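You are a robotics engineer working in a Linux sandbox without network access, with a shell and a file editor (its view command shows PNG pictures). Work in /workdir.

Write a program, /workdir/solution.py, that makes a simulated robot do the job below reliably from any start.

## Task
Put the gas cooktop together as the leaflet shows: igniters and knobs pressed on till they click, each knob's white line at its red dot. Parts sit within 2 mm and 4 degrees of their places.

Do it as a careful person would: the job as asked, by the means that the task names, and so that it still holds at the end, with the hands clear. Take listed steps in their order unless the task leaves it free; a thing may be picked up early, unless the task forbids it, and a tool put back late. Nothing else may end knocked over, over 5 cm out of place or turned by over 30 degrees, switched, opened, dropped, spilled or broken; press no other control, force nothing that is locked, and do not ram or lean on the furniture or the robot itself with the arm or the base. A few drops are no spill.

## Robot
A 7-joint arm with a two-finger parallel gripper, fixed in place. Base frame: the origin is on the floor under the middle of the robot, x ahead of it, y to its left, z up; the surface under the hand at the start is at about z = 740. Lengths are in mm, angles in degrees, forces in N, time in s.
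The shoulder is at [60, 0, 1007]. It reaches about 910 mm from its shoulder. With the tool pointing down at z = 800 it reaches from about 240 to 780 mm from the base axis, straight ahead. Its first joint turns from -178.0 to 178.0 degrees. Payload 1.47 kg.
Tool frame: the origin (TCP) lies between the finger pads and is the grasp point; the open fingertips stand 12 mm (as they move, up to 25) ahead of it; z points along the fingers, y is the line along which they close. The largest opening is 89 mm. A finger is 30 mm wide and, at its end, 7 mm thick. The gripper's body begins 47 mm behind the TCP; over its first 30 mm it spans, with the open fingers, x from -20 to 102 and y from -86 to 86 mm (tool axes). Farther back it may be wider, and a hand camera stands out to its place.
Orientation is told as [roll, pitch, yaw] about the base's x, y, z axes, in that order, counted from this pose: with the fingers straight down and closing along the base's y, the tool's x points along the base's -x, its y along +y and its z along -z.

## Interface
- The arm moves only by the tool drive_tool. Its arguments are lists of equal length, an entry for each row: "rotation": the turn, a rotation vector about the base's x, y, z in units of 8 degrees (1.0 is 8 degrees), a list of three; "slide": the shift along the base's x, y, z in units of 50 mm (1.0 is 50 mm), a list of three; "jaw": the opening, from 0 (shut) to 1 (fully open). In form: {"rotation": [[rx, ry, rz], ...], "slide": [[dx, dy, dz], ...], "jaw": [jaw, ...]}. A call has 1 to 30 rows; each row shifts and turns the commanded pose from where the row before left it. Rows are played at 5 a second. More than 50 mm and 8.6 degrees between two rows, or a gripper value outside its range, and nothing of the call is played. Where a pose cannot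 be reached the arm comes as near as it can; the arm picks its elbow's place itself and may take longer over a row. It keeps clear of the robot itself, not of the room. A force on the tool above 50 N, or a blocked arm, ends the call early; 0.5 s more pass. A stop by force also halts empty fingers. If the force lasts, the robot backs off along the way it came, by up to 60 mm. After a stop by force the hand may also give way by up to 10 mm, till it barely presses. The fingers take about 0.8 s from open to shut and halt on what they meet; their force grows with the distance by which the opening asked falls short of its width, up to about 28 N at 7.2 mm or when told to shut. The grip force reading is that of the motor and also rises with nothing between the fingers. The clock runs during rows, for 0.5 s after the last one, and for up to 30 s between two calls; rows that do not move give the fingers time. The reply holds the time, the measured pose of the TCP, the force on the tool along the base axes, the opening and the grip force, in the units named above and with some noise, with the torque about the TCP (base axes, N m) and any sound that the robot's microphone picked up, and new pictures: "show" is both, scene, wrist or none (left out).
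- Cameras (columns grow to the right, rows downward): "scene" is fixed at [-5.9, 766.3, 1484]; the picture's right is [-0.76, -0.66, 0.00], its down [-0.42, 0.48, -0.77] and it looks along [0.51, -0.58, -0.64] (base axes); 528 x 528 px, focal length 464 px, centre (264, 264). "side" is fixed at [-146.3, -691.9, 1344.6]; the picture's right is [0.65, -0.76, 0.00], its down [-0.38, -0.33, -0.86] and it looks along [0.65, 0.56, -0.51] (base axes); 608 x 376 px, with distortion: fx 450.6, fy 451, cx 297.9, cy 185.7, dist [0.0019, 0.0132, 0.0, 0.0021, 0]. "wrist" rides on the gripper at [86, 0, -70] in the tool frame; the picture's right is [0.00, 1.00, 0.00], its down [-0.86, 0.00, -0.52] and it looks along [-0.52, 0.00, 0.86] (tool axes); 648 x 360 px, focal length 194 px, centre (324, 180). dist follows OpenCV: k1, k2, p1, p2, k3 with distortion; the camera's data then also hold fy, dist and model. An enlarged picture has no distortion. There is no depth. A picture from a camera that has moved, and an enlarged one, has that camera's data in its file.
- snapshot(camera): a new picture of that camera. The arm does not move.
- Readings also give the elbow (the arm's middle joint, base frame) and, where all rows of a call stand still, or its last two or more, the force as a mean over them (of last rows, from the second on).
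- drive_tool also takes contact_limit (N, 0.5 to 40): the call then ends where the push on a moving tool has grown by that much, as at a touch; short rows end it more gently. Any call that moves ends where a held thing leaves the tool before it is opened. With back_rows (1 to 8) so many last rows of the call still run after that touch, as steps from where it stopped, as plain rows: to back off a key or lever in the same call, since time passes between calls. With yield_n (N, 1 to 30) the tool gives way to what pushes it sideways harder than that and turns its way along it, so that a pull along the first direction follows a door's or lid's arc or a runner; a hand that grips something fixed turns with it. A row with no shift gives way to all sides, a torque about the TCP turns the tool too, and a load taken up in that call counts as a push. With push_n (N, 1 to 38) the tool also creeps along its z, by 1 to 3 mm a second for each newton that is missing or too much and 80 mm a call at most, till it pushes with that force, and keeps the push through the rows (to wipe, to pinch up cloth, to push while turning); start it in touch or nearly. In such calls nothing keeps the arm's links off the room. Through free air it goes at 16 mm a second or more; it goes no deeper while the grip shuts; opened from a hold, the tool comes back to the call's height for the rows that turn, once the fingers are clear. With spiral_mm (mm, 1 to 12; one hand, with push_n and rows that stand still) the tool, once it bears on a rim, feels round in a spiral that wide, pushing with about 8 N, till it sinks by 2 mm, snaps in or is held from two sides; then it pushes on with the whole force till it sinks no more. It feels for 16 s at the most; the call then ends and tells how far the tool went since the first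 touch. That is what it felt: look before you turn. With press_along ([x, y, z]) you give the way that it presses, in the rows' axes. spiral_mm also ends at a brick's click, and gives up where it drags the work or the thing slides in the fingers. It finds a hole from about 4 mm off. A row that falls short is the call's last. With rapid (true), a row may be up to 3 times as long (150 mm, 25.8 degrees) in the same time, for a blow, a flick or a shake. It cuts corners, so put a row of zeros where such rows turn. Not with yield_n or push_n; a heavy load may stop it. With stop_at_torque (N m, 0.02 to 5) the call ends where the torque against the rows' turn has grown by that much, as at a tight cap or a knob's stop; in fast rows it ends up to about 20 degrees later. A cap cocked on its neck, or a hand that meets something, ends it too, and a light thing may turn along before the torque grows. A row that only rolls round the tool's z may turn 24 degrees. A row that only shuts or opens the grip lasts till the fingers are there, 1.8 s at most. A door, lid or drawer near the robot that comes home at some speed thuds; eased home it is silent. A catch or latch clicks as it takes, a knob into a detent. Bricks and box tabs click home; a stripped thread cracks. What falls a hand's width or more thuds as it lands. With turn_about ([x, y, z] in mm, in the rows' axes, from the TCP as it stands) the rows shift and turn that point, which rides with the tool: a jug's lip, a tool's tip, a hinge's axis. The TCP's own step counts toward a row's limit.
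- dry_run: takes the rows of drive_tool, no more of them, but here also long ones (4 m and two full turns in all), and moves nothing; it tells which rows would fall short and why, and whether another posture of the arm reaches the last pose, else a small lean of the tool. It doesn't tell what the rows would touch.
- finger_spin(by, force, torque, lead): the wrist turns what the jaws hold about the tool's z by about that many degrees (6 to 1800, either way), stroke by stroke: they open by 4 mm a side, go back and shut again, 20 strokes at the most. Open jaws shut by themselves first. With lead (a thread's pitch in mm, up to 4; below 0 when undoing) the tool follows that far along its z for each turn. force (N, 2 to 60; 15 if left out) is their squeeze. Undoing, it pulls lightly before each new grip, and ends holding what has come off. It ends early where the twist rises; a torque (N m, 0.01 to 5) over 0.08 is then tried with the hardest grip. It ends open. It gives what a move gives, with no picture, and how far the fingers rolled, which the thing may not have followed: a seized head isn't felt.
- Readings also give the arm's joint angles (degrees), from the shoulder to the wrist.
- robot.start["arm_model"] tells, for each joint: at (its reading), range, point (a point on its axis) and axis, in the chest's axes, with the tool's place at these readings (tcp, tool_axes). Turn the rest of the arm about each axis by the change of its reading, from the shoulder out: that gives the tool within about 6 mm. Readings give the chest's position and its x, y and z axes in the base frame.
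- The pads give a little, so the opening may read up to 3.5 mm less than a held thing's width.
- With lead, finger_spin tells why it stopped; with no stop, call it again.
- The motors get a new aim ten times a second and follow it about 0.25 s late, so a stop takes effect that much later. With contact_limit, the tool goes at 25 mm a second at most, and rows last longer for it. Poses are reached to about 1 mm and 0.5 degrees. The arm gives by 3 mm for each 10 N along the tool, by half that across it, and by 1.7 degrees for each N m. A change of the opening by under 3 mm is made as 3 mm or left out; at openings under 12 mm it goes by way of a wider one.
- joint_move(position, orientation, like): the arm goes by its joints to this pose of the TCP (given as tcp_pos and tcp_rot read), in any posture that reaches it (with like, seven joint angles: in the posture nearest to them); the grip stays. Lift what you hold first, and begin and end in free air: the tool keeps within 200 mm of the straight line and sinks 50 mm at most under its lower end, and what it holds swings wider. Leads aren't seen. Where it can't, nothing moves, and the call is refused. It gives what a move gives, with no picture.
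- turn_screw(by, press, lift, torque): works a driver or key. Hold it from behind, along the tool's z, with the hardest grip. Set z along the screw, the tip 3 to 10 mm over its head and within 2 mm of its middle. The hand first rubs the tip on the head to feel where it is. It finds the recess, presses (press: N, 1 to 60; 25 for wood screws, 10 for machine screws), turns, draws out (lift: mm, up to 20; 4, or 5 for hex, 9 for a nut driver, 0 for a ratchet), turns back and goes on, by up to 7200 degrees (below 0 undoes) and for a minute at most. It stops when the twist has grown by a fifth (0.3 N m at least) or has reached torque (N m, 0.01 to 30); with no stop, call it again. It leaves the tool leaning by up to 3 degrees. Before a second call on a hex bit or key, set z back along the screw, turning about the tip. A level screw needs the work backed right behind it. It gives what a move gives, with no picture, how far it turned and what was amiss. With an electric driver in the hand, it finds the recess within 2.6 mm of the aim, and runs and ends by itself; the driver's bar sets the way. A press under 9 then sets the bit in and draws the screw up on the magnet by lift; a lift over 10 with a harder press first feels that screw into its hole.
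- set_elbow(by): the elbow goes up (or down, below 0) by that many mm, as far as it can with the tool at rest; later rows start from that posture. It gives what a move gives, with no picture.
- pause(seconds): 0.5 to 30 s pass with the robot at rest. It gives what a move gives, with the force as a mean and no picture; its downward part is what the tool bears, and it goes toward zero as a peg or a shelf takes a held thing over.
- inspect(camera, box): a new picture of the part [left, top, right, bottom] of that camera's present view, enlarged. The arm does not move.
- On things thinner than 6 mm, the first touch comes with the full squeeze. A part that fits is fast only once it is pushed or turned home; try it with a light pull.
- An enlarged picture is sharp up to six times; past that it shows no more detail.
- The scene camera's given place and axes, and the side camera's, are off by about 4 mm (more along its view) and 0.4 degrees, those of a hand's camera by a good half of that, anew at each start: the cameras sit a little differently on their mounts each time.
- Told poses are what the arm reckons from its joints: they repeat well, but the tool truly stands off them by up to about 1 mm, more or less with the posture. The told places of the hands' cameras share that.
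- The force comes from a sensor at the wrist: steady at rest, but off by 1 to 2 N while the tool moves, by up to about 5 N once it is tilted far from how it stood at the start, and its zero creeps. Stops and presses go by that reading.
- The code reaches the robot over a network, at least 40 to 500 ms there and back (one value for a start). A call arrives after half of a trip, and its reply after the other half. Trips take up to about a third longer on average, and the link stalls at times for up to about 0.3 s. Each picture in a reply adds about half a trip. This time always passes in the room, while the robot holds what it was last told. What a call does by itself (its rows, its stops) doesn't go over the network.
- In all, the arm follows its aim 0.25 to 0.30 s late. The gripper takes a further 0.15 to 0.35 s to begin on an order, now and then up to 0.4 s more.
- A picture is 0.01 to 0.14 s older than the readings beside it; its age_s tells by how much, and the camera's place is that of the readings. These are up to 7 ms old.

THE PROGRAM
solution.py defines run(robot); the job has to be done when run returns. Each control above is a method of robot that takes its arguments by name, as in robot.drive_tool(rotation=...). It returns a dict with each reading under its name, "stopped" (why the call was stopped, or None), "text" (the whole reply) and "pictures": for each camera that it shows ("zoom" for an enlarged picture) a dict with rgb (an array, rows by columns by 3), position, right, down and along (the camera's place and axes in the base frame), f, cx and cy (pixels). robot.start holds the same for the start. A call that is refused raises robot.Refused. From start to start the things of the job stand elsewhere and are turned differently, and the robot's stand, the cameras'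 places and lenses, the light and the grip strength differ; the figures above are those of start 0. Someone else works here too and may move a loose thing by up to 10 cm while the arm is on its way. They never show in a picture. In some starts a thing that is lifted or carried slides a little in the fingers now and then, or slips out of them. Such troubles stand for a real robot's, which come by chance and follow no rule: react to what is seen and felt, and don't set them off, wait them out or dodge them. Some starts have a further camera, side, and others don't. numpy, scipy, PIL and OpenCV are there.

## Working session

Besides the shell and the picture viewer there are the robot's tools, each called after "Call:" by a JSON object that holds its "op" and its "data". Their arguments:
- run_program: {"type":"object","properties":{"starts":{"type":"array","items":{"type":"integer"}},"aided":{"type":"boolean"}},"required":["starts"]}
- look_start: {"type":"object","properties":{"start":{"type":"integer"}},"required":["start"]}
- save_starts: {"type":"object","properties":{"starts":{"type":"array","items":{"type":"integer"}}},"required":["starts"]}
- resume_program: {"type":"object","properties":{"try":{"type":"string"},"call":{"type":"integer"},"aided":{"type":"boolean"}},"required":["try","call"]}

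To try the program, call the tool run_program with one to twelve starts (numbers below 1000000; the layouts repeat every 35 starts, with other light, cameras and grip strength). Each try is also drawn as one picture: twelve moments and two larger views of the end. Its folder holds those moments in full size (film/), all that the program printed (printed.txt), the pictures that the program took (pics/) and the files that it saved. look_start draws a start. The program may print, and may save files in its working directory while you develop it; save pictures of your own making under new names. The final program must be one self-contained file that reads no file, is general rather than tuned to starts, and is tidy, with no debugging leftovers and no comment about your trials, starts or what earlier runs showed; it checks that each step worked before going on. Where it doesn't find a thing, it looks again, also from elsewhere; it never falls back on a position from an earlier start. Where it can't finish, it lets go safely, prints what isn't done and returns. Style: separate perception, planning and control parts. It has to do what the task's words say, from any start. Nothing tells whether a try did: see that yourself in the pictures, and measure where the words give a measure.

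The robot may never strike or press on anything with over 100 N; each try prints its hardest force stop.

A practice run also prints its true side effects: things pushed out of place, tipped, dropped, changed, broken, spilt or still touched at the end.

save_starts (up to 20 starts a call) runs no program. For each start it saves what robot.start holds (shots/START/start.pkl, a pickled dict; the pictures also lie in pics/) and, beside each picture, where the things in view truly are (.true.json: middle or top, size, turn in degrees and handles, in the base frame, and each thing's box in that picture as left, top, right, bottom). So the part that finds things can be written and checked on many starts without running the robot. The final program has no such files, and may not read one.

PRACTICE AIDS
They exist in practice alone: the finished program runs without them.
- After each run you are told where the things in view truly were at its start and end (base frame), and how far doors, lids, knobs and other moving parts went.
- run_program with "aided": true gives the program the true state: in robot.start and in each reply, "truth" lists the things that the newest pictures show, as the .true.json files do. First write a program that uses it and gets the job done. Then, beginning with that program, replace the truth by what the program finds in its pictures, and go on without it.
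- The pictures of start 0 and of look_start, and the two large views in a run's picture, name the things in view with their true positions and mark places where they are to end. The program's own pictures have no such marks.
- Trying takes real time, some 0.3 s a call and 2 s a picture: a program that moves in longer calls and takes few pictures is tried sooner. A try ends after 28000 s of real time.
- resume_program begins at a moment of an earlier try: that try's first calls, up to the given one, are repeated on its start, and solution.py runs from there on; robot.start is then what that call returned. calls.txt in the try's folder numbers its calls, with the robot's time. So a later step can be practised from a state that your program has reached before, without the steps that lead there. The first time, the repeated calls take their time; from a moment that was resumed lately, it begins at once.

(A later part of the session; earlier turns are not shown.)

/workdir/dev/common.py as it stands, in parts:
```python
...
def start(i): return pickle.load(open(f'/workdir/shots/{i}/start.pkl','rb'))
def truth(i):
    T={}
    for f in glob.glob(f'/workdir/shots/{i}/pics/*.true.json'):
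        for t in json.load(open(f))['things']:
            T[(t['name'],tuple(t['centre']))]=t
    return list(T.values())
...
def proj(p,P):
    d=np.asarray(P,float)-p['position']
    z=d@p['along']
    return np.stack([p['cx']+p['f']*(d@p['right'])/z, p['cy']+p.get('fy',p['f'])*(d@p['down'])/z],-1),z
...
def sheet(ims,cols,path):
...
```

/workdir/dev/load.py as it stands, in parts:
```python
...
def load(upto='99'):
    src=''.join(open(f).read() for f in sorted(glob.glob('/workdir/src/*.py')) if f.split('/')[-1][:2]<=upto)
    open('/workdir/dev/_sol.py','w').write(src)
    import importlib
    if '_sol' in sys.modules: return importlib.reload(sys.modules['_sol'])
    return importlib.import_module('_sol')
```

```bash
cd /workdir && cat src/10_geometry.py src/20_solids.py src/40_view.py src/42_fit.py
```

```text
import itertools
import math
from dataclasses import dataclass

import cv2
import numpy as np
from scipy import ndimage
from scipy.spatial.transform import Rotation


# ----------------------------------------------------------------------------
# Geometry (mm and degrees; a pose is a 4 x 4 matrix)
# ----------------------------------------------------------------------------

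UP = np.array([0.0, 0.0, 1.0])
FINGERS_DOWN = np.diag([-1.0, 1.0, -1.0])


def unit(v):
    return v / (np.linalg.norm(v, axis=-1, keepdims=True) + 1e-12)


def wrap(angle, period=360.0):
    return (angle + period / 2) % period - period / 2


def heading(v):
    return math.degrees(math.atan2(v[1], v[0]))


def towards(angle):
    return np.array([math.cos(math.radians(angle)), math.sin(math.radians(angle)), 0.0])


def turn(rotation_vector):
    return cv2.Rodrigues(np.radians(np.asarray(rotation_vector, float)))[0]


def turn_between(start, end):
    """The rotation vector that takes one orientation to another."""
    return Rotation.from_matrix(end @ start.T).as_rotvec(degrees=True)


def pose(position, rotation=np.eye(3)):
    matrix = np.eye(4)
    matrix[:3, :3], matrix[:3, 3] = rotation, position
    return matrix


def upright(position, yaw=0.0):
    return pose(position, turn(yaw * UP))


def shifted(frame, offset):
    return pose(frame[:3, 3] + offset, frame[:3, :3])


def inverse(frame):
    return pose(-frame[:3, :3].T @ frame[:3, 3], frame[:3, :3].T)


def apply(frame, points):
    return np.asarray(points, float) @ frame[:3, :3].T + frame[:3, 3]


def yaw_of(frame):
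    return heading(frame[:3, 0])


def lean_of(frame):
    return math.degrees(math.acos(np.clip(frame[2, 2], -1, 1)))


def hand_down(camera_side, lean=0.0):
    """Fingers down, the camera towards a heading; a positive lean raises the camera."""
    return turn((camera_side + 180) * UP) @ turn([0, lean, 0]) @ FINGERS_DOWN


# ----------------------------------------------------------------------------
# Solids: they tell what lies inside them and which edges an eye would see
# ----------------------------------------------------------------------------

def line_edge(start, end, step):
    start, end = np.asarray(start, float), np.asarray(end, float)
    count = max(2, round(np.linalg.norm(end - start) / step))
    points = start + np.outer((np.arange(count) + 0.5) / count, end - start)
    return points, np.tile(unit(end - start), (count, 1))


def circle_edge(radius, height, step):
    count = max(12, round(2 * math.pi * radius / step))
    angle = (np.arange(count) + 0.5) * 2 * math.pi / count
    cos, sin = np.cos(angle), np.sin(angle)
    return np.c_[radius * cos, radius * sin, np.full(count, height)], np.c_[-sin, cos, 0 * cos]


def joined(edges):
    return tuple(np.concatenate(column) for column in zip(*edges))


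class Turned:
    """A solid of revolution about z, given by the (radius, height) corners of its section."""

    CELL = 0.1

    def __init__(self, section, at=(0, 0, 0), gap=0.0, smooth=()):
        self.section = np.array(section, float)
        self.at, self.gap, self.smooth = np.array(at, float), gap, smooth
        self.low = self.section[:, 1].min() - 1
        cells = np.round((self.section - [0, self.low]) / self.CELL).astype(np.int32)
        mask = np.zeros(cells.max(0)[::-1] + 10, np.uint8)
        cv2.fillPoly(mask, [cells], 1)
        self.mask = cv2.erode(mask, np.ones((3, 3), np.uint8)) > 0

    def _in_gap(self, points):
        return np.abs(np.degrees(np.arctan2(points[..., 1], points[..., 0]))) < self.gap / 2

    def contains(self, points):
        points = points - self.at
        row = np.clip((points[..., 2] - self.low) / self.CELL + 0.5, 0, self.mask.shape[0] - 1)
        column = np.minimum(np.hypot(points[..., 0], points[..., 1]) / self.CELL + 0.5, self.mask.shape[1] - 1)
        inside = self.mask[row.astype(int), column.astype(int)]
        return inside & ~self._in_gap(points) if self.gap else inside

    def edges(self, eye, step):
        eye = eye - self.at
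        found = [circle_edge(r, z, step) for i, (r, z) in enumerate(self.section) if r > 0 and i not in self.smooth]
        for (r0, z0), (r1, z1) in zip(self.section, np.roll(self.section, -1, 0)):
            if r0 == r1 > 0 and z1 - z0 > 2 and np.hypot(*eye[:2]) > r0:
                spread = math.degrees(math.acos(r0 / np.hypot(*eye[:2])))
                for side in (-1, 1):
                    rim = r0 * towards(heading(eye) + side * spread)
                    found.append(line_edge(rim + z0 * UP, rim + z1 * UP, step))
        points, tangents = joined(found)
        if self.gap:
            keep = ~self._in_gap(points)
            top = self.section[self.section[:, 1].argmax()]
            rim = max(self.section.tolist())
            cuts = [line_edge(top[0] * way + top[1] * UP, rim[0] * way + rim[1] * UP, step / 2)
                    for way in (towards(-self.gap / 2), towards(self.gap / 2))]
            points, tangents = joined([(points[keep], tangents[keep])] + cuts)
        return points + self.at, tangents


class Box:
    """A box between two corners; of a rounded one only the outline shows."""

    def __init__(self, low, high, rounding=0.0, frame=np.eye(4)):
        self.middle, self.half = np.add(low, high) / 2, np.abs(np.subtract(high, low)) / 2
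        self.rounding, self.frame, self.back = rounding, frame, inverse(frame)

    def distance(self, points):
        over = np.abs(apply(self.back, points) - self.middle) - self.half + self.rounding
        return np.linalg.norm(np.maximum(over, 0), axis=-1) + np.minimum(over.max(-1), 0) - self.rounding

    def contains(self, points):
        return self.distance(points) < -0.1

    def edges(self, eye, step):
        eye = apply(self.back, eye) - self.middle
        core, found = self.half - self.rounding, []
        for axis, signs in itertools.product(range(3), itertools.product((-1, 1), repeat=2)):
            side = np.insert(np.array(signs, float), axis, 0)
            along = np.eye(3)[axis]
            start, end = side * core - along * core, side * core + along * core
            if self.rounding:
                normal = unit(np.cross(along, eye - side * core))
                normal *= np.sign(normal @ side)
                if (normal * side).min() < 0 or core[axis] < 1:
                    continue
                start, end = start + self.rounding * normal, end + self.rounding * normal
            found.append(line_edge(start, end, step))
        points, tangents = joined(found or [(np.zeros((0, 3)), np.zeros((0, 3)))])
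        return apply(self.frame, points + self.middle), tangents @ self.frame[:3, :3].T


class Mark:
    """A painted polygon or disc: it has edges and no body."""

    def __init__(self, corners=None, at=(0, 0, 0), radius=0.0):
        self.corners, self.at, self.radius = corners, np.array(at, float), radius

    def contains(self, points):
        return np.zeros(points.shape[:-1], bool)

    def edges(self, eye, step):
        if self.corners is None:
            points, tangents = circle_edge(self.radius, 0, step)
        else:
            ends = zip(self.corners, self.corners[1:] + self.corners[:1])
            points, tangents = joined([line_edge(a, b, step / 2) for a, b in ends])
        return points + self.at, tangents


class Shape:
    """A rigid thing made of solids."""

    MARCH = np.r_[np.arange(0.3, 3, 0.3), np.arange(3, 12, 0.75), np.arange(12, 60, 2)]

    def __init__(self, solids, step=1.0):
        self.solids, self.step = solids, step

    def hides(self, points, eye):
        rays = points[:, None] + self.MARCH[:, None] * unit(eye - points)[:, None]
        hidden = np.zeros(len(points), bool)
        for solid in self.solids:
            hidden |= solid.contains(rays).any(1)
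        return hidden

    def edges(self, eye):
        points, tangents = joined([solid.edges(eye, self.step) for solid in self.solids])
        seen = ~self.hides(points, eye)
        return points[seen], tangents[seen]


# ----------------------------------------------------------------------------
# Perception: pictures, and fitting shapes to the edges in them
# ----------------------------------------------------------------------------

def sample(image, pixels):
    """Bilinear values of an image at an array of (column, row) places."""
    flat = np.asarray(pixels, np.float32).reshape(-1, 2)
    width = 1024
    padded = np.zeros((max(1, -(-len(flat) // width)) * width, 2), np.float32)
    padded[:len(flat)] = flat
    values = cv2.remap(image, padded.reshape(-1, width, 2), None, cv2.INTER_LINEAR)
    return values.reshape(len(padded), -1)[:len(flat)].reshape(np.shape(pixels)[:-1] + image.shape[2:])


class View:
    """A picture with its camera. `mount` is the camera's true pose in its told frame."""

    EDGE_HALF = 0.015

    def __init__(self, picture, mount=np.eye(4), masked=None):
        axes = np.array([picture["right"], picture["down"], picture["along"]], float).T
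        self.told = pose(picture["position"], Rotation.from_matrix(axes).as_matrix())
        self.focal = float(picture["f"])
        self.centre = np.array([picture["cx"], picture["cy"]], float) - 0.5
        self.rgb = np.asarray(picture["rgb"], np.float32) / 255
        self.size = np.array(self.rgb.shape[1::-1])
        self.masked = np.zeros(self.rgb.shape[:2], np.float32) if masked is None else masked
        soft = cv2.GaussianBlur(np.sqrt(self.rgb + 0.02), (0, 0), 0.7)
        self.slopes = [cv2.Scharr(soft, cv2.CV_32F, 1, 0) / 32, cv2.Scharr(soft, cv2.CV_32F, 0, 1) / 32]
        self.remount(mount)

    def remount(self, mount):
        self.frame = self.told @ mount
        self.back = inverse(self.frame)
        self.eye = self.frame[:3, 3]

    def project(self, points):
        local = apply(self.back, points)
        return self.centre + self.focal * local[..., :2] / np.maximum(local[..., 2:], 1e-3)

    def pixel_size(self, points):
        return np.abs(apply(self.back, points)[..., 2]) / self.focal

    def on_plane(self, pixels, height):
        rays = np.concatenate([(pixels - self.centre) / self.focal, np.ones(np.shape(pixels)[:-1] + (1,))], -1)
        rays = rays @ self.frame[:3, :3].T
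        return self.eye + rays * ((height - self.eye[2]) / rays[..., 2:])

    def shows(self, pixels):
        inside = ((pixels > 2) & (pixels < self.size - 3)).all(-1)
        return inside & (sample(self.masked, np.clip(pixels, -9, 9999)) == 0)

    def colours(self, points):
        """The colours at those of the points that the picture shows."""
        pixels = self.project(points)
        return sample(self.rgb, pixels[self.shows(pixels)])

    def edge_strength(self, pixels, normals):
        """How much the picture changes across, rather than along, an edge."""
        gx, gy = (sample(slope, pixels) for slope in self.slopes)
        nx, ny = normals[..., :1], normals[..., 1:]
        across = np.linalg.norm(gx * nx + gy * ny, axis=-1)
        along = np.linalg.norm(gy * nx - gx * ny, axis=-1)
        return np.maximum(across - along, 0)

    def edge_score(self, pixels, normals):
        strength = self.edge_strength(pixels, normals)
        return strength ** 2 / (strength ** 2 + self.EDGE_HALF ** 2)

    def outline(self, shape, frame, in_front=()):
        """A shape's visible edge points (own frame), with their pixels and normals in the picture."""
        points, tangents = shape.edges(apply(inverse(frame), self.eye))
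        world = apply(frame, points)
        pixels = self.project(world)
        along = self.project(apply(frame, points + 0.1 * tangents)) - pixels
        seen = self.shows(pixels)
        for other, other_frame in in_front:
            back = inverse(other_frame)
            seen &= ~other.hides(apply(back, world), apply(back, self.eye))
        return points[seen], pixels[seen], unit(along[seen] @ [[0, 1], [-1, 0]])

    def nearest_edges(self, pixels, normals, reach):
        """For each pixel, the offset along its normal to the likeliest edge, and that edge's weight."""
        offsets = np.arange(-math.ceil(reach) - 1, math.ceil(reach) + 1.01, 0.5)
        strength = self.edge_strength(pixels[:, None] + offsets[:, None] * normals[:, None], normals[:, None])
        strength = ndimage.gaussian_filter1d(strength, 0.8, axis=1)
        before, here, after = strength[:, :-2], strength[:, 1:-1], strength[:, 2:]
        weight = here ** 2 / (here ** 2 + self.EDGE_HALF ** 2) * ((here >= before) & (here > after))
        best = (weight * np.exp(-(offsets[1:-1] / reach) ** 2)).argmax(1)
        pick = np.arange(len(pixels)), best
        bend = before[pick] - 2 * here[pick] + after[pick]
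        fine = np.clip(0.25 * (before[pick] - after[pick]) / np.minimum(bend, -1e-9), -0.25, 0.25)
        return offsets[1:-1][best] + fine, weight[pick]


def moved(frame, change, pivot=(0, 0, 0)):
    """A frame after a shift and a turn (six numbers, base axes) about a point of its own."""
    rotation = turn(change[3:]) @ frame[:3, :3]
    return pose(apply(frame, pivot) + change[:3] - rotation @ np.asarray(pivot, float), rotation)


def robust_step(rows, misses, weights, scale, prior):
    """Reweighted least squares for rows @ step = misses; `prior` holds each unknown near zero."""
    step = np.zeros(rows.shape[1])
    for _ in range(4):
        weight = weights / (1 + ((misses - rows @ step) / scale) ** 2)
        step = np.linalg.solve(rows.T @ (rows * weight[:, None]) + np.diag(prior), rows.T @ (weight * misses))
    return step


SLIDE, SLIDE_TURN, ANYWHERE = (0, 1), (0, 1, 5), (0, 1, 2, 3, 4, 5)


def edge_match(views, shape, frame, in_front=()):
    """The share of a shape's visible edges that the pictures confirm (0 to 1)."""
    scores = []
    for view in views:
        _, pixels, normals = view.outline(shape, frame, in_front)
        scores.append(np.max([view.edge_score(pixels + k * normals, normals) for k in (-0.7, 0, 0.7)], axis=0))
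    scores = np.concatenate(scores)
    return float(scores.sum() / (len(scores) + 5))


def best_shift(views, shape, frame, shifts, in_front=()):
    """The frame moved by that one of the shifts at which its edges show best."""
    total = np.zeros(len(shifts))
    for view in views:
        points, _, normals = view.outline(shape, frame, in_front)
        every = max(1, len(points) // 200)
        pixels = view.project(apply(frame, points[::every]) + shifts[:, None])
        total += (view.edge_score(pixels, normals[::every]) * view.shows(pixels)).sum(1) * every
    return shifted(frame, shifts[total.argmax()])


def grid(reach, step, first=(1, 0, 0), second=(0, 1, 0)):
    ticks = np.arange(-round(reach / step), round(reach / step) + 1) * step
    return (ticks[:, None, None] * np.array(first) + ticks[:, None] * np.array(second)).reshape(-1, 3)


def fit(views, shape, frame, free=SLIDE, reaches=(1.2, 0.8, 0.5, 0.4), in_front=(), axes=np.eye(3), pivot=(0, 0, 0)):
    """Draw a shape onto the nearest edges. `free` numbers the shifts and turns along `axes` that may change."""
    changes = np.kron(np.eye(2), axes.T)[list(free)]
    for reach in reaches:
        rows, misses, weights = [], [], []
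        for view in views:
            points, pixels, normals = view.outline(shape, frame, in_front)
            if len(points) < 6:
                continue
            span = max(1.2, reach / float(np.median(view.pixel_size(apply(frame, points)))))
            offsets, weight = view.nearest_edges(pixels, normals, span)
            nudged = [view.project(apply(moved(frame, 0.01 * change, pivot), points)) for change in changes]
            rows.append(np.stack([((n - pixels) * normals).sum(1) * 100 for n in nudged], 1) / span)
            misses.append(offsets / span)
            weights.append(weight)
        if not rows:
            break
        step = robust_step(*map(np.concatenate, (rows, misses, weights)), 0.35, np.full(len(changes), 0.3))
        frame = moved(frame, step @ changes, pivot)
    return frame
```

```bash
cd /workdir && cat dev/common.py dev/load.py dev/hdr.py dev/lib0.py dev/kin.py dev/e5.py
```

```text
import json,glob,pickle
import numpy as np, cv2
from PIL import Image
def start(i): return pickle.load(open(f'/workdir/shots/{i}/start.pkl','rb'))
def truth(i):
    T={}
    for f in glob.glob(f'/workdir/shots/{i}/pics/*.true.json'):
        for t in json.load(open(f))['things']:
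            T[(t['name'],tuple(t['centre']))]=t
    return list(T.values())
def loadpic(path):
    p=json.load(open(path.replace('.png','.json')))
    for k in ('position','right','down','along'): p[k]=np.array(p[k])
    p['rgb']=np.array(Image.open(path).convert('RGB'))
    return p
def proj(p,P):
    d=np.asarray(P,float)-p['position']
    z=d@p['along']
    return np.stack([p['cx']+p['f']*(d@p['right'])/z, p['cy']+p.get('fy',p['f'])*(d@p['down'])/z],-1),z
def ortho(p,x0,x1,y0,y1,z,res):
    xs=np.arange(x1,x0,-res); ys=np.arange(y1,y0,-res)
    X,Y=np.meshgrid(xs,ys,indexing='ij')
    uv,zz=proj(p,np.stack([X,Y,np.full_like(X,z)],-1))
    uv[zz<=0]=-10
    return cv2.remap(p['rgb'],(uv[...,0]-.5).astype('f4'),(uv[...,1]-.5).astype('f4'),cv2.INTER_CUBIC)
def sheet(ims,cols,path):
    h=max(i.shape[0] for i in ims); w=max(i.shape[1] for i in ims)
    rows=(len(ims)+cols-1)//cols
    W=np.zeros((rows*h,cols*w,3),np.uint8)
    for k,i in enumerate(ims):
        if i.ndim==2: i=np.dstack([i]*3)
        W[k//cols*h:k//cols*h+i.shape[0],k%cols*w:k%cols*w+i.shape[1]]=i
    Image.fromarray(W).save(path)
import glob,sys,types
def load(upto='99'):
    src=''.join(open(f).read() for f in sorted(glob.glob('/workdir/src/*.py')) if f.split('/')[-1][:2]<=upto)
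    open('/workdir/dev/_sol.py','w').write(src)
    import importlib
    if '_sol' in sys.modules: return importlib.reload(sys.modules['_sol'])
    return importlib.import_module('_sol')
from common import *
from load import load; S=load(); globals().update({k:v for k,v in vars(S).items() if not k.startswith('__')})
np.set_printoptions(precision=2,suppress=True,linewidth=170)
def draw(v,items,k=1,crop=None):
    im=cv2.resize((v.rgb*255).astype('u1'),None,fx=k,fy=k,interpolation=cv2.INTER_CUBIC)
    for it in items:
        _,px,_=v.outline(*it)
        for p in px: 
            x,y=np.round((p+0.5)*k-0.5).astype(int); im[y,x]=(0,255,0)
    if crop is not None:
        c,w=crop; c=(v.project(c)*k).astype(int); im=np.pad(im,((w,w),(w,w),(0,0))); c=np.clip(c,0,np.array(im.shape[1::-1])-2*w)
        im=im[c[1]:c[1]+2*w,c[0]:c[0]+2*w]
    return im
import numpy as np, cv2, math
from scipy.spatial.transform import Rotation as Rot
R0=np.diag([-1.,1.,-1.])
def rz(a): return Rot.from_euler('z',a,degrees=True).as_matrix()
def ry(a): return Rot.from_euler('y',a,degrees=True).as_matrix()
def rx(a): return Rot.from_euler('x',a,degrees=True).as_matrix()
def rpy2R(r): return Rot.from_euler('xyz',r,degrees=True).as_matrix()@R0
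def R2rpy(R): return Rot.from_matrix(R@R0.T).as_euler('xyz',degrees=True)
def down(yaw,tilt=0): return rz(yaw)@ry(tilt)@R0
def proj(p,P):
    d=np.asarray(P,float)-p['position']; z=d@p['along']
    return np.stack([p['cx']+p['f']*(d@p['right'])/z, p['cy']+p['f']*(d@p['down'])/z],-1)
class Arm:
    def __init__(s,robot):
        s.r=robot; s.take(robot.start); s.jaw=min(1,robot.start['gripper_width']/89); s.sync()
    def take(s,r):
        s.last=r; s.p=np.array(r['tcp_pos'],float); s.R=rpy2R(r['tcp_rot']); return r
    def sync(s): s.cp=s.p.copy(); s.cR=s.R.copy()
    def rows(s,p,R,step=40,astep=8):
        d=np.asarray(p,float)-s.cp; w=Rot.from_matrix(R@s.cR.T).as_rotvec(degrees=True)
        n=max(1,math.ceil(np.linalg.norm(d)/step),math.ceil(np.linalg.norm(w)/astep))
        return [(d/n,w/n)]*n
    def go(s,p,R=None,jaw=None,step=40,astep=8,hold=1,log=True,**kw):
        R=s.cR if R is None else R
        if jaw is not None: s.jaw=jaw/89
        rows=s.rows(p,R,step,astep)+[(np.zeros(3),np.zeros(3))]*hold
        for i in range(0,len(rows),30):
            c=rows[i:i+30]
            r=s.take(s.r.drive_tool(rotation=[(w/8).tolist() for d,w in c],slide=[(d/50).tolist() for d,w in c],jaw=[s.jaw]*len(c),**kw))
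            if r['stopped']: break
        if r['stopped']: s.sync()
        else: s.cp=np.array(p,float); s.cR=R
        if log: print('go',np.round(p,1),np.round(R2rpy(R),1),'->',s.p,r['tcp_rot'],'F',r['contact_force'],'w',r['gripper_width'],r['gripper_force'],r['stopped'],'q',r['joint angles'])
        return r
    def cam(s):
        pos=s.p+s.R@np.array([86,0,-70.]); a=np.radians(31.27)
        return dict(position=pos,right=s.R@[0,1,0],down=s.R@[-np.cos(a),0,-np.sin(a)],along=s.R@[-np.sin(a),0,np.cos(a)],f=193.7,cx=324,cy=180)
    def zoom(s,P,k=6):
        u,v=proj(s.cam(),P); w,h=324/k,180/k
        u=np.clip(u,w,648-w); v=np.clip(v,h,360-h)
        return s.r.inspect(camera='wrist',box=[int(u-w),int(v-h),int(u-w)+int(2*w),int(v-h)+int(2*h)])['pictures']['zoom']
class Kin:
    def __init__(s,start):
        m=start['arm_model']; s.at=np.array(m['at']); s.rng=np.array(m['range'])
        C=np.array(start['chest axes']).T; o=np.array(start['chest position'])
        s.pt=np.array(m['point'])@C.T+o; s.ax=np.array(m['axis'])@C.T; s.ax/=np.linalg.norm(s.ax,axis=1)[:,None]
        s.tcp=C@m['tcp']+o; s.R=C@np.array(m['tool_axes']).T
    def fk(s,q):
        R=np.eye(3); t=np.zeros(3); pts=[];axs=[]
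        for i in range(7):
            pts.append(R@s.pt[i]+t); axs.append(R@s.ax[i])
            Q=cv2.Rodrigues(s.ax[i]*np.radians(q[i]-s.at[i]))[0]
            t=t+R@(s.pt[i]-Q@s.pt[i]); R=R@Q
        return R@s.tcp+t,R@s.R,np.array(pts),np.array(axs)
    def ik(s,p,R,q0,free=(0,1,3,4,5,6)):
        q=np.array(q0,float); free=list(free)
        for it in range(60):
            t,Q,pts,axs=s.fk(q)
            e=np.r_[p-t,200*cv2.Rodrigues(R@Q.T)[0].ravel()]
            if np.linalg.norm(e)<0.05: return q
            J=np.r_[np.cross(axs,t-pts).T,200*axs.T][:,free]
            dq=np.degrees(np.linalg.solve(J.T@J+25*np.eye(len(free)),J.T@e))
            q[free]+=dq*min(1,20/np.abs(dq).max())
        return None
import pickle
def tip(w): return 12+np.sqrt(55**2-(35.465-(88.8-w)/2)**2)-42.039
def run(robot):
    a=Arm(robot); k=Kin(robot.start); D=[]
    sc=robot.start['pictures']['scene']
    def jm(p,R,q0=None):
        p=np.array(p,float); q1=np.degrees(np.arctan2(p[1],p[0]-60)); yaw=np.degrees(np.arctan2(-R[0,1],R[1,1]))
        q=k.ik(p,R,[q1,10,0,120,0,50,(q1-yaw)%360-180])
        r=a.take(robot.joint_move(position=p.tolist(),orientation=R2rpy(R).tolist(),like=q.tolist())); a.sync()
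    def shot(tag,P,w):
        u,v=proj(sc,P); p=robot.inspect(camera='scene',box=[int(u-w),int(v-w),int(u+w),int(v+w)])['pictures']['zoom']
        D.append((tag,p,a.p.copy(),a.R.copy(),a.last['gripper_width']))
    jm([500,0,1000],down(180))
    P=np.array([520,170,960.]); e=sc['position']-P-[0,0,40]; e/=np.linalg.norm(e)
    z=np.array([0,0,-1.]); z-=e*(z@e); z/=np.linalg.norm(z)
    R=np.c_[np.cross(-e,z),-e,z]
    a.go(P,R,jaw=10,hold=5); shot('side',a.p-a.R[:,2]*50,65)
    R=np.c_[-e,np.cross(z,-e),z]
    for j in (10,62):
        a.go(P,R,jaw=j,hold=5); shot('front',a.p-a.R[:,2]*30,55)
    a.go([528,97,900],down(180),log=False)
    for lean,side in ((0,90),(60,90),(-30,90),(60,270)):
        R=down(side,lean); low=tip(9)*np.cos(np.radians(lean))+15*abs(np.sin(np.radians(lean)))
        a.go([528,97,880],down(side),log=False)
        a.go([528,97,880],R,jaw=9,log=False); a.go([528,97,780+low+4],step=20)
        a.go([528,97,780+low-5],step=0.7,contact_limit=3,hold=0,log=False); r=a.take(robot.pause(seconds=0.5))
        print('LEAN',lean,'sharp corner z',round(a.p[2]-tip(9)*-a.R[2,2]-15*abs(a.R[2,0]),2),r['contact_force'])
        a.go([528,97,880],log=False);a.go([528,97,880],down(side),log=False)
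    # knob
    P=[351.7,376.2]; R=down(118+180+180); w=11.5
    jm(P+[880],R); a.go(P+[756+tip(w)+25],jaw=w+14,hold=4,log=False); a.go(P+[755.5+tip(w)],step=5,log=False); a.go(P+[755.5+tip(w)],jaw=0,hold=6)
    a.go(P+[880],step=15,hold=3)
    D.append(('knobw',a.zoom(a.p-[0,0,tip(w)],2),a.p.copy(),a.R.copy(),0))
    a.go([480,250,950],down(130),log=False)
    a.go([400,300,1050],rz(135)@ry(-85)@rz(180)@R0,log=False); shot('knob',a.p+a.R[:,2]*30,44)
    a.go([480,250,950],down(130),log=False)
    S=[509.5,-154.2]; R=down(180); a.go(S+[900],R,log=False); b=15.5+tip(w); a.go(S+[804+b],step=15); 
    a.go(S+[804+b]+np.r_[S-a.p[:2],0][:0].tolist(),log=False)
    a.go(S+[782+b],step=1,contact_limit=4,hold=0); print('knob bottom',a.p[2]-b)
    for n in (10,18,26,34):
        r=a.take(robot.drive_tool(rotation=[[0,0,0]]*8,slide=[[0,0,0]]*8,jaw=[0]*8,push_n=n)); a.sync(); print(n,'knob bottom',round(a.p[2]-b,1),r['contact_force'],r['stopped'],{x:y for x,y in r.items() if x not in robot.start and x!='text'})
        if 'click' in r['text']: print(r['text']); break
    a.go(a.p,jaw=26,hold=4); a.go(S+[900],log=False); D.append(('knobon',a.zoom(S+[805],4),a.p.copy(),a.R.copy(),0))
    # pan support by its near prong
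    c=np.array([700.,438.5,0]); u=rz(-6)@[1,0,0]; lean=25; R=down(-6+180,lean); G=c-50*u+[0,0,786]; p=G-R[:,2]*(tip(6)-5)
    a.go([600,300,920],down(180),log=False); a.go(p+[0,0,50],R,jaw=24); a.go(p,step=5); a.go(p,jaw=0,hold=6); r=a.go(p+[0,0,20],step=3,hold=4); print(r['wrist_torque'])
    D.append(('panw',robot.snapshot(camera='wrist')['pictures']['wrist'],a.p.copy(),a.R.copy(),0)); shot('pan',c+[0,0,790],75)
    a.go(p+[0,0,1],step=3); a.go(p,jaw=24,hold=5); a.go(p+[0,0,80]);a.go([500,200,900],down(180),log=False)
    # igniter by its ends
    P=[395.3+8,106.2]; R=down(187); w=29
    a.go(P+[860],R,jaw=38,log=False); a.go(P+[741+tip(w)+20],log=False); a.go(P+[741+tip(w)],step=2,contact_limit=4); a.go(a.p,jaw=0,hold=6); a.go(P+[825],step=10,hold=3)
    D.append(('ignw',a.zoom(a.p-[0,0,tip(w)],3),a.p.copy(),a.R.copy(),0))
    a.go([528,97,825],step=15); a.go([528,97,781.3+tip(w)],step=2); a.go(a.p,jaw=38,hold=5); a.go([528,97,860],show='wrist')
    pickle.dump(D,open('geo.pkl','wb'))
```

```bash
cd /workdir/dev && cat > h1.py <<'EOF'
from common import *
D=pickle.load(open('/workdir/runs/008_start0/geo.pkl','rb'))
print([(d[0],d[1]['rgb'].shape,d[4]) for d in D])
ims=[]
for tag,p,tcp,R,w in D[:3]:
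    # ortho view in tool plane
    if tag=='side': U,V=R[:,0],R[:,2]
    else: U,V=R[:,1],R[:,2]
    us=np.arange(-130,130,0.5); vs=np.arange(-210,50,0.5)
    P=tcp+us[None,:,None]*U+vs[:,None,None]*V
    uv,_=proj(p,P)
    im=cv2.remap(p['rgb'],(uv[...,0]-.5).astype('f4'),(uv[...,1]-.5).astype('f4'),cv2.INTER_CUBIC)
    for u in range(-120,130,20):
        im[::4,int((u+130)*2)]=(255,0,0) if u==0 else (0,255,0)
    for v in range(-200,50,20):
        im[int((v+210)*2),::4]=(255,0,0) if v==0 else (0,255,0)
    ims.append(im)
sheet(ims,3,'/workdir/pics/hand.png')
EOF
python h1.py
```

```text
[('side', (528, 528, 3), 10.0), ('front', (528, 528, 3), 10.0), ('front', (528, 528, 3), 62.0), ('knobw', (360, 648, 3), 0), ('knob', (528, 528, 3), 12.0), ('knobon', (360, 648, 3), 0), ('panw', (360, 648, 3), 0), ('pan', (528, 528, 3), 0.0), ('ignw', (360, 648, 3), 0)]
```

View /workdir/pics/hand.png

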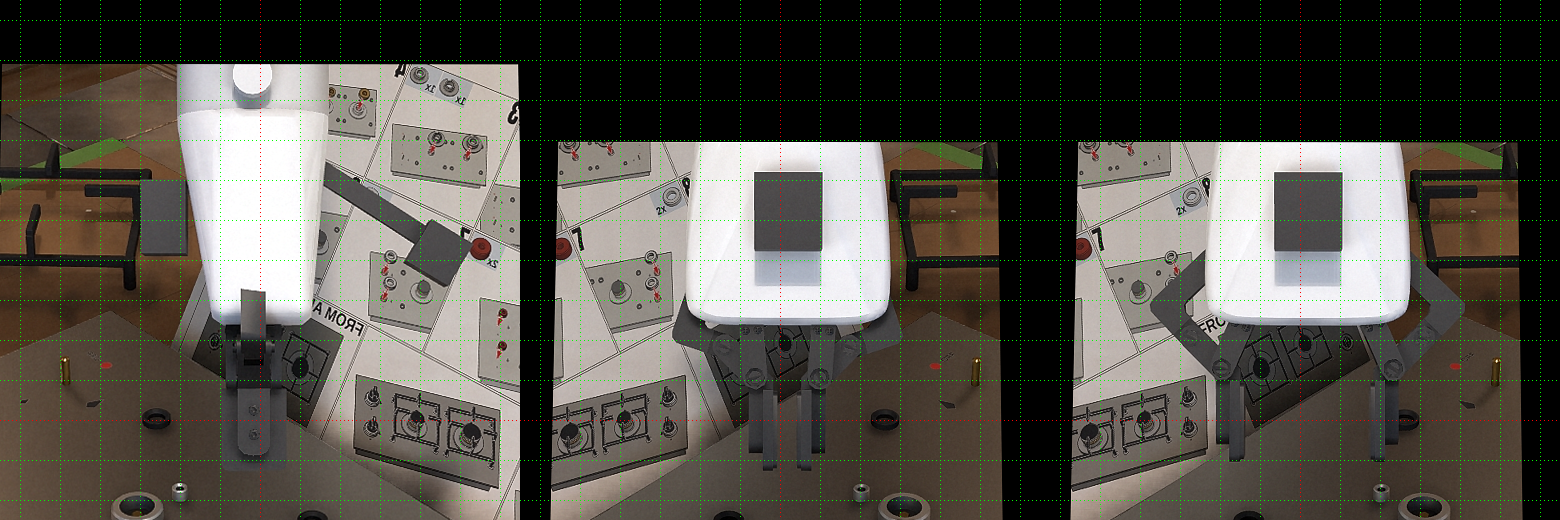

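View /workdir/start0/pics/000_scene.png

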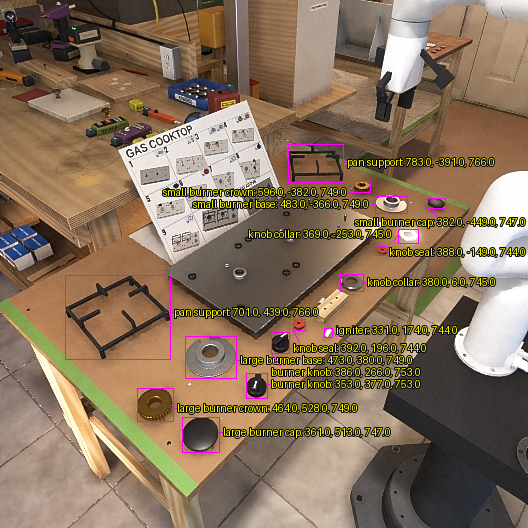

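```bash
cd /workdir/dev && cat g5.py && python - <<'EOF'
from common import *
s=start(0); print(s['arm_model']); print({k:v for k,v in s.items() if k not in('pictures','arm_model','text')})
for i in range(35):
    s=start(i); T=truth(i); p=s['tcp_pos']
    c=[t for t in T if 'cooktop' in t['name'] or 'plate' in t['name']]
    print(i,p,s['tcp_rot'],round(np.degrees(np.arctan2(p[1],p[0]-60))),s['chest position'],s['pictures']['wrist']['f'],len(T),[(t['name'],t['centre']) for t in c])
print(truth(0)[0]); print(sorted(set(t['name'] for t in truth(0))))
EOF
ls /workdir/runs/008_start0 /workdir/runs/008_start0/pics; cat /workdir/runs/008_start0/pics/*zoom*.json | head -c 700
```

```text
from hdr import *
D=pickle.load(open('../runs/006_start0/geo.pkl','rb'))
V=[View(d[1]) for d in D]
for v in V[:10]:
    g=v.rgb.max(2)<0.16; g[:200]=0; g=ndimage.binary_dilation(ndimage.binary_opening(g,iterations=5),iterations=6); g[325:]=1; v.masked=g.astype('f4')
from scipy.optimize import least_squares
def cupf(p): return Shape([Turned([(p[0],0),(p[1],0),(p[1],p[2]),(p[3],p[4]),(p[0],p[5])])],0.7)
cup=cupf([5.9,9.5,4.2,8.4,5.3,2.5])
dot=Shape([Mark(radius=3.5)],0.7)
post=Shape([Turned([(11,0),(16,0),(16,8.8),(14.8,10),(11,10)])],0.7)
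sock=Shape([Turned([(2.75,0),(5,0),(5,7.5),(4.5,8),(4,8),(2.75,6.3)])],0.5)
stem=Shape([Turned([(0,0),(3,0),(3,19),(2,20),(0,20)])],0.5)
feats=[(cup,[570+a,42+b+c,780]) for b in(150,-40) for a in(-76.5,76.5) for c in(-76.5,76.5)]+[(dot,[570+a+33,42-197,780]) for a in(-60,60)]+[(stem,[570+a,42-196,780]) for a in(-60,60)]+[(post,[570,42+b,780]) for b in (150,-40)]+[(sock,[570+a,42+b,780]) for a,b in ((39,150),(33.5,-40))]
F=[np.array(p,float) for s,p in feats]
mount=np.eye(4); N=25
for reach in (2.5,2,1.5,1,1,.7,.5,.5,.5):
    A=[];b=[];w=[];ids=[]
    for vi,v in enumerate(V[:N]):
        v.remount(mount)
        for k,(s,_) in enumerate(feats):
            fr=pose(F[k]); pts,px,n=v.outline(s,fr)
            if len(pts)<8 or np.linalg.norm(v.eye-F[k])>380: continue
            span=max(1.2,reach/v.pixel_size(F[k]))
            off,wt=v.nearest_edges(px,n,span); W=apply(fr,pts)
            J=np.zeros((len(pts),6+2*len(feats)+1))
            for j in range(6):
                e=np.zeros(6); e[j]=0.01; v.remount(mount@moved(np.eye(4),e)); J[:,j]=((v.project(W)-px)*n).sum(1)/0.01
            v.remount(mount)
            for j in range(3):
                J[:,6+2*k+j if j<2 else -1]=((v.project(W+0.01*np.eye(3)[j])-px)*n).sum(1)/0.01
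            A.append(J/span);b.append(off/span);w.append(wt);ids.append(np.full(len(off),vi))
    A,b,w,ids=map(np.concatenate,(A,b,w,ids))
    pr=np.full(A.shape[1],0.01); pr[-1]=1e6
    st=robust_step(A,b,w,.35,pr)
    mount=mount@moved(np.eye(4),st[:6])
    for k in range(len(F)): F[k]+=[st[6+2*k],st[7+2*k],st[-1]]
    print(reach,np.median(np.abs(b-A@st)),mount[:3,3],turn_between(np.eye(3),mount[:3,:3]))
F=np.array(F); c=F[:8].mean(0); yaw=heading(F[[2,3,6,7]].mean(0)-F[[0,1,4,5]].mean(0)); yaw2=heading(F[:4].mean(0)-F[4:8].mean(0))-90
print(c,yaw,yaw2); P=upright(c,yaw2)
print((apply(inverse(P),F)+[0,55,0])[:,:2].tolist().__repr__()[:0]); print((apply(inverse(P),F)+[0,55,0])[:,:2].T)
pickle.dump(mount,open('mount0.pkl','wb'))
ims=[]
for i,k in ((10,15),(11,15),(12,15),(22,0),(23,0),(24,5),(19,11),(20,11),(21,11),(13,12)):
    v=V[i]; v.remount(mount); ims.append(draw(v,[(s,pose(f)) for (s,_),f in zip(feats,F)],3,(F[k]+[0,0,8 if k>8 else 3],190)))
sheet(ims,5,'../pics/a.png')
{'at': [-46.98, -13.64, 19.87, 108.41, 4.58, 84.34, 151.88], 'range': [[-175.0, 175.0], [-116.0, 118.0], [-175.0, 175.0], [-3.0, 181.0], [-175.0, 175.0], [-95.0, 178.0], [-175.0, 175.0]], 'point': [[60.0, 0.0, 0.0], [60.0, 0.0, 0.0], [12.9, 50.5, 284.7], [58.6, 27.6, 296.4], [368.9, -130.9, 340.3], [368.9, -130.9, 340.3], [436.1, -166.8, 243.4]], 'axis': [[0.0, 0.0, 1.0], [0.7312, 0.6822, 0.0], [-0.1609, 0.1724, 0.9718], [0.4624, 0.8831, -0.0801], [0.8782, -0.4686, -0.0964], [0.4707, 0.8823, -0.0007], [0.0018, -0.0017, -1.0]], 'slides': [False, False, False, False, False, False, False], 'tcp': [436.4, -167.1, 93.6], 'tool_axes': [[-1.0, -0.0007, -0.0018], [-0.0007, 1.0, -0.0017], [0.0018, -0.0017, -1.0]]}
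{'stopped': None, 'clock': 0.0, 'tcp_pos': [436.3, -167.4, 1100.5], 'tcp_rot': [-0.1, -0.1, 0.0], 'contact_force': [0.0, 0.0, 0.0], 'wrist_torque': [0.0, 0.0, 0.0], 'gripper_width': 88.8, 'gripper_force': 0.0, 'joint angles': [-47.0, -13.6, 19.9, 108.4, 4.6, 84.3, 151.9], 'elbow': [58.9, 27.9, 1303.0], 'chest position': [0.0, 0.0, 1006.8], 'chest axes': [[1.0, -0.0004, 0.0], [0.0004, 1.0, 0.0], [0.0, 0.0, 1.0]]}
0 [436.3, -167.4, 1100.5] [-0.1, -0.1, 0.0] -24 [0.0, 0.0, 1006.8] 193.7 16 []
1 [392.1, 5.7, 1059.9] [0.0, -0.1, 0.2] 1 [-0.1, 0.1, 1007.0] 193.7 16 []
2 [419.2, 97.7, 1082.3] [0.0, 0.0, -0.1] 15 [-0.0, 0.1, 1007.0] 193.7 16 []
3 [429.1, -22.1, 1012.3] [-0.1, -0.1, -0.1] -3 [-0.1, 0.0, 1006.9] 193.7 16 []
4 [181.8, 485.6, 1072.3] [0.0, 0.0, 0.0] 76 [-0.1, 0.0, 1007.0] 193.7 16 []
5 [249.0, 303.4, 1066.8] [0.0, 0.0, 0.0] 58 [-0.1, 0.1, 1006.9] 193.7 16 []
6 [444.4, 192.5, 1063.0] [0.0, 0.0, 0.0] 27 [0.2, -0.0, 1006.9] 193.7 16 []
7 [226.0, 356.8, 1090.0] [0.0, 0.0, 0.1] 65 [-0.0, 0.1, 1007.0] 193.7 16 []
8 [463.0, 4.5, 997.1] [0.0, 0.0, 0.1] 1 [-0.1, 0.1, 1007.2] 193.7 16 []
9 [435.9, -156.4, 1069.2] [0.0, 0.0, 0.0] -23 [0.0, -0.1, 1007.0] 193.7 16 []
10 [401.2, -231.1, 1045.9] [0.0, 0.0, -0.1] -34 [-0.0, 0.2, 1007.1] 193.7 16 []
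11 [413.6, -273.2, 1092.1] [0.0, 0.1, 0.0] -38 [0.0, -0.0, 1006.7] 193.7 16 []
12 [200.3, 401.8, 1021.2] [0.0, 0.1, -0.1] 71 [0.1, -0.0, 1007.1] 193.7 16 []
13 [443.4, -147.3, 1054.1] [0.0, 0.0, -0.1] -21 [0.1, 0.2, 1007.2] 193.7 16 []
14 [380.2, 92.7, 1033.2] [-0.1, 0.1, -0.3] 16 [0.0, 0.1, 1007.1] 193.7 16 []
15 [422.6, 326.2, 1043.0] [0.0, 0.0, 0.0] 42 [0.0, -0.2, 1006.8] 193.7 16 []
16 [262.6, 313.5, 1000.7] [0.0, 0.0, 0.0] 57 [0.1, -0.0, 1007.0] 193.7 16 []
17 [94.5, -393.8, 995.2] [0.1, 0.1, 0.0] -85 [-0.1, 0.1, 1007.1] 193.7 16 []
18 [435.0, 309.7, 1058.9] [0.0, 0.0, 0.0] 40 [-0.0, 0.1, 1007.1] 193.7 16 []
19 [271.5, 278.5, 993.3] [-0.1, -0.1, 0.0] 53 [0.0, 0.1, 1007.0] 193.7 16 []
20 [79.2, 358.0, 1091.3] [0.0, 0.0, 0.0] 87 [0.0, -0.0, 1006.9] 193.7 16 []
21 [357.2, 336.5, 1092.4] [-0.1, 0.0, -0.1] 49 [-0.0, 0.2, 1007.0] 193.7 16 []
22 [442.8, 299.2, 1026.2] [0.0, 0.0, 0.0] 38 [0.0, -0.0, 1007.0] 193.7 16 []
23 [85.0, 404.2, 998.0] [0.0, 0.0, 0.1] 86 [0.0, -0.0, 1007.0] 193.7 16 []
24 [160.2, -383.8, 995.5] [0.0, 0.0, 0.1] -75 [-0.0, 0.0, 1007.0] 193.7 16 []
25 [401.4, 230.0, 1092.6] [0.0, 0.0, -0.1] 34 [0.0, 0.2, 1007.2] 193.7 16 []
26 [481.0, -231.1, 1099.0] [0.0, 0.0, 0.0] -29 [0.0, -0.1, 1007.1] 193.7 16 []
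27 [414.2, -206.6, 1074.3] [0.0, 0.0, 0.0] -30 [0.0, -0.0, 1007.1] 193.7 16 []
28 [455.5, -84.8, 1025.0] [0.0, 0.0, 0.0] -12 [0.0, -0.0, 1007.1] 193.7 16 []
29 [411.3, 340.5, 1019.7] [0.0, 0.0, 0.0] 44 [-0.0, 0.0, 1007.0] 193.7 16 []
30 [440.9, -249.4, 1095.7] [0.0, -0.1, 0.0] -33 [-0.1, -0.1, 1007.1] 193.7 16 []
31 [175.8, -336.3, 994.8] [0.0, 0.0, 0.0] -71 [0.0, -0.0, 1007.0] 193.7 16 []
32 [14.0, 500.3, 1004.1] [0.1, 0.0, 0.0] 95 [0.1, -0.2, 1007.0] 193.7 16 []
33 [458.2, 64.3, 1058.4] [0.0, 0.0, -0.1] 9 [0.1, 0.1, 1006.8] 193.7 16 []
34 [356.1, 297.0, 1002.8] [0.0, 0.0, 0.0] 45 [-0.1, 0.0, 1007.0] 193.7 16 []
{'name': 'large burner base', 'centre': [473.0, 380.0, 749.0], 'size': [100.0, 100.0, 18.0], 'yaw': -119.0, 'tilt': 0, 'foot_top_z': [740.0, 758.0], 'box': [185, 336, 236, 378]}
['burner knob', 'igniter', 'knob collar', 'knob seal', 'large burner base', 'large burner cap', 'large burner crown', 'pan support', 'small burner base', 'small burner cap', 'small burner crown']
/workdir/runs/008_start0:
calls.txt
film
film.png
geo.pkl
pics
printed.txt
solution.py

/workdir/runs/008_start0/pics:
000_scene.json
000_scene.png
000_side.json
000_side.png
000_wrist.json
000_wrist.png
004_zoom.json
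004_zoom.png
006_zoom.json
006_zoom.png
009_zoom.json
009_zoom.png
056_zoom.json
056_zoom.png
060_zoom.json
060_zoom.png
076_zoom.json
076_zoom.png
084_wrist.json
084_wrist.png
085_zoom.json
085_zoom.png
097_zoom.json
097_zoom.png
102_wrist.json
102_wrist.png
{"position": [-5.9, 766.3, 1484.0], "right": [-0.7554, -0.6553, 0.0], "down": [-0.417, 0.4807, -0.7714], "along": [0.5055, -0.5827, -0.6363], "f": 1884.8, "cx": 276.2, "cy": 568.6, "age_s": 0.116}{"position": [-5.9, 766.3, 1484.0], "right": [-0.7554, -0.6553, 0.0], "down": [-0.417, 0.4807, -0.7714], "along": [0.5055, -0.5827, -0.6363], "f": 2227.5, "cx": 283.2, "cy": 576.0, "age_s": 0.125}{"position": [-5.9, 766.3, 1484.0], "right": [-0.7554, -0.6553, 0.0], "down": [-0.417, 0.4807, -0.7714], "along": [0.5055, -0.5827, -0.6363], "f": 2227.5, "cx": 283.2, "cy": 576.0, "age_s": 0.091}{"position": [390.2, 299.3, 949.9], "right": [-0.8828, -0.4697, 0.0006], "down": [-0.4019, 0.756, 0.5167], "alon
```

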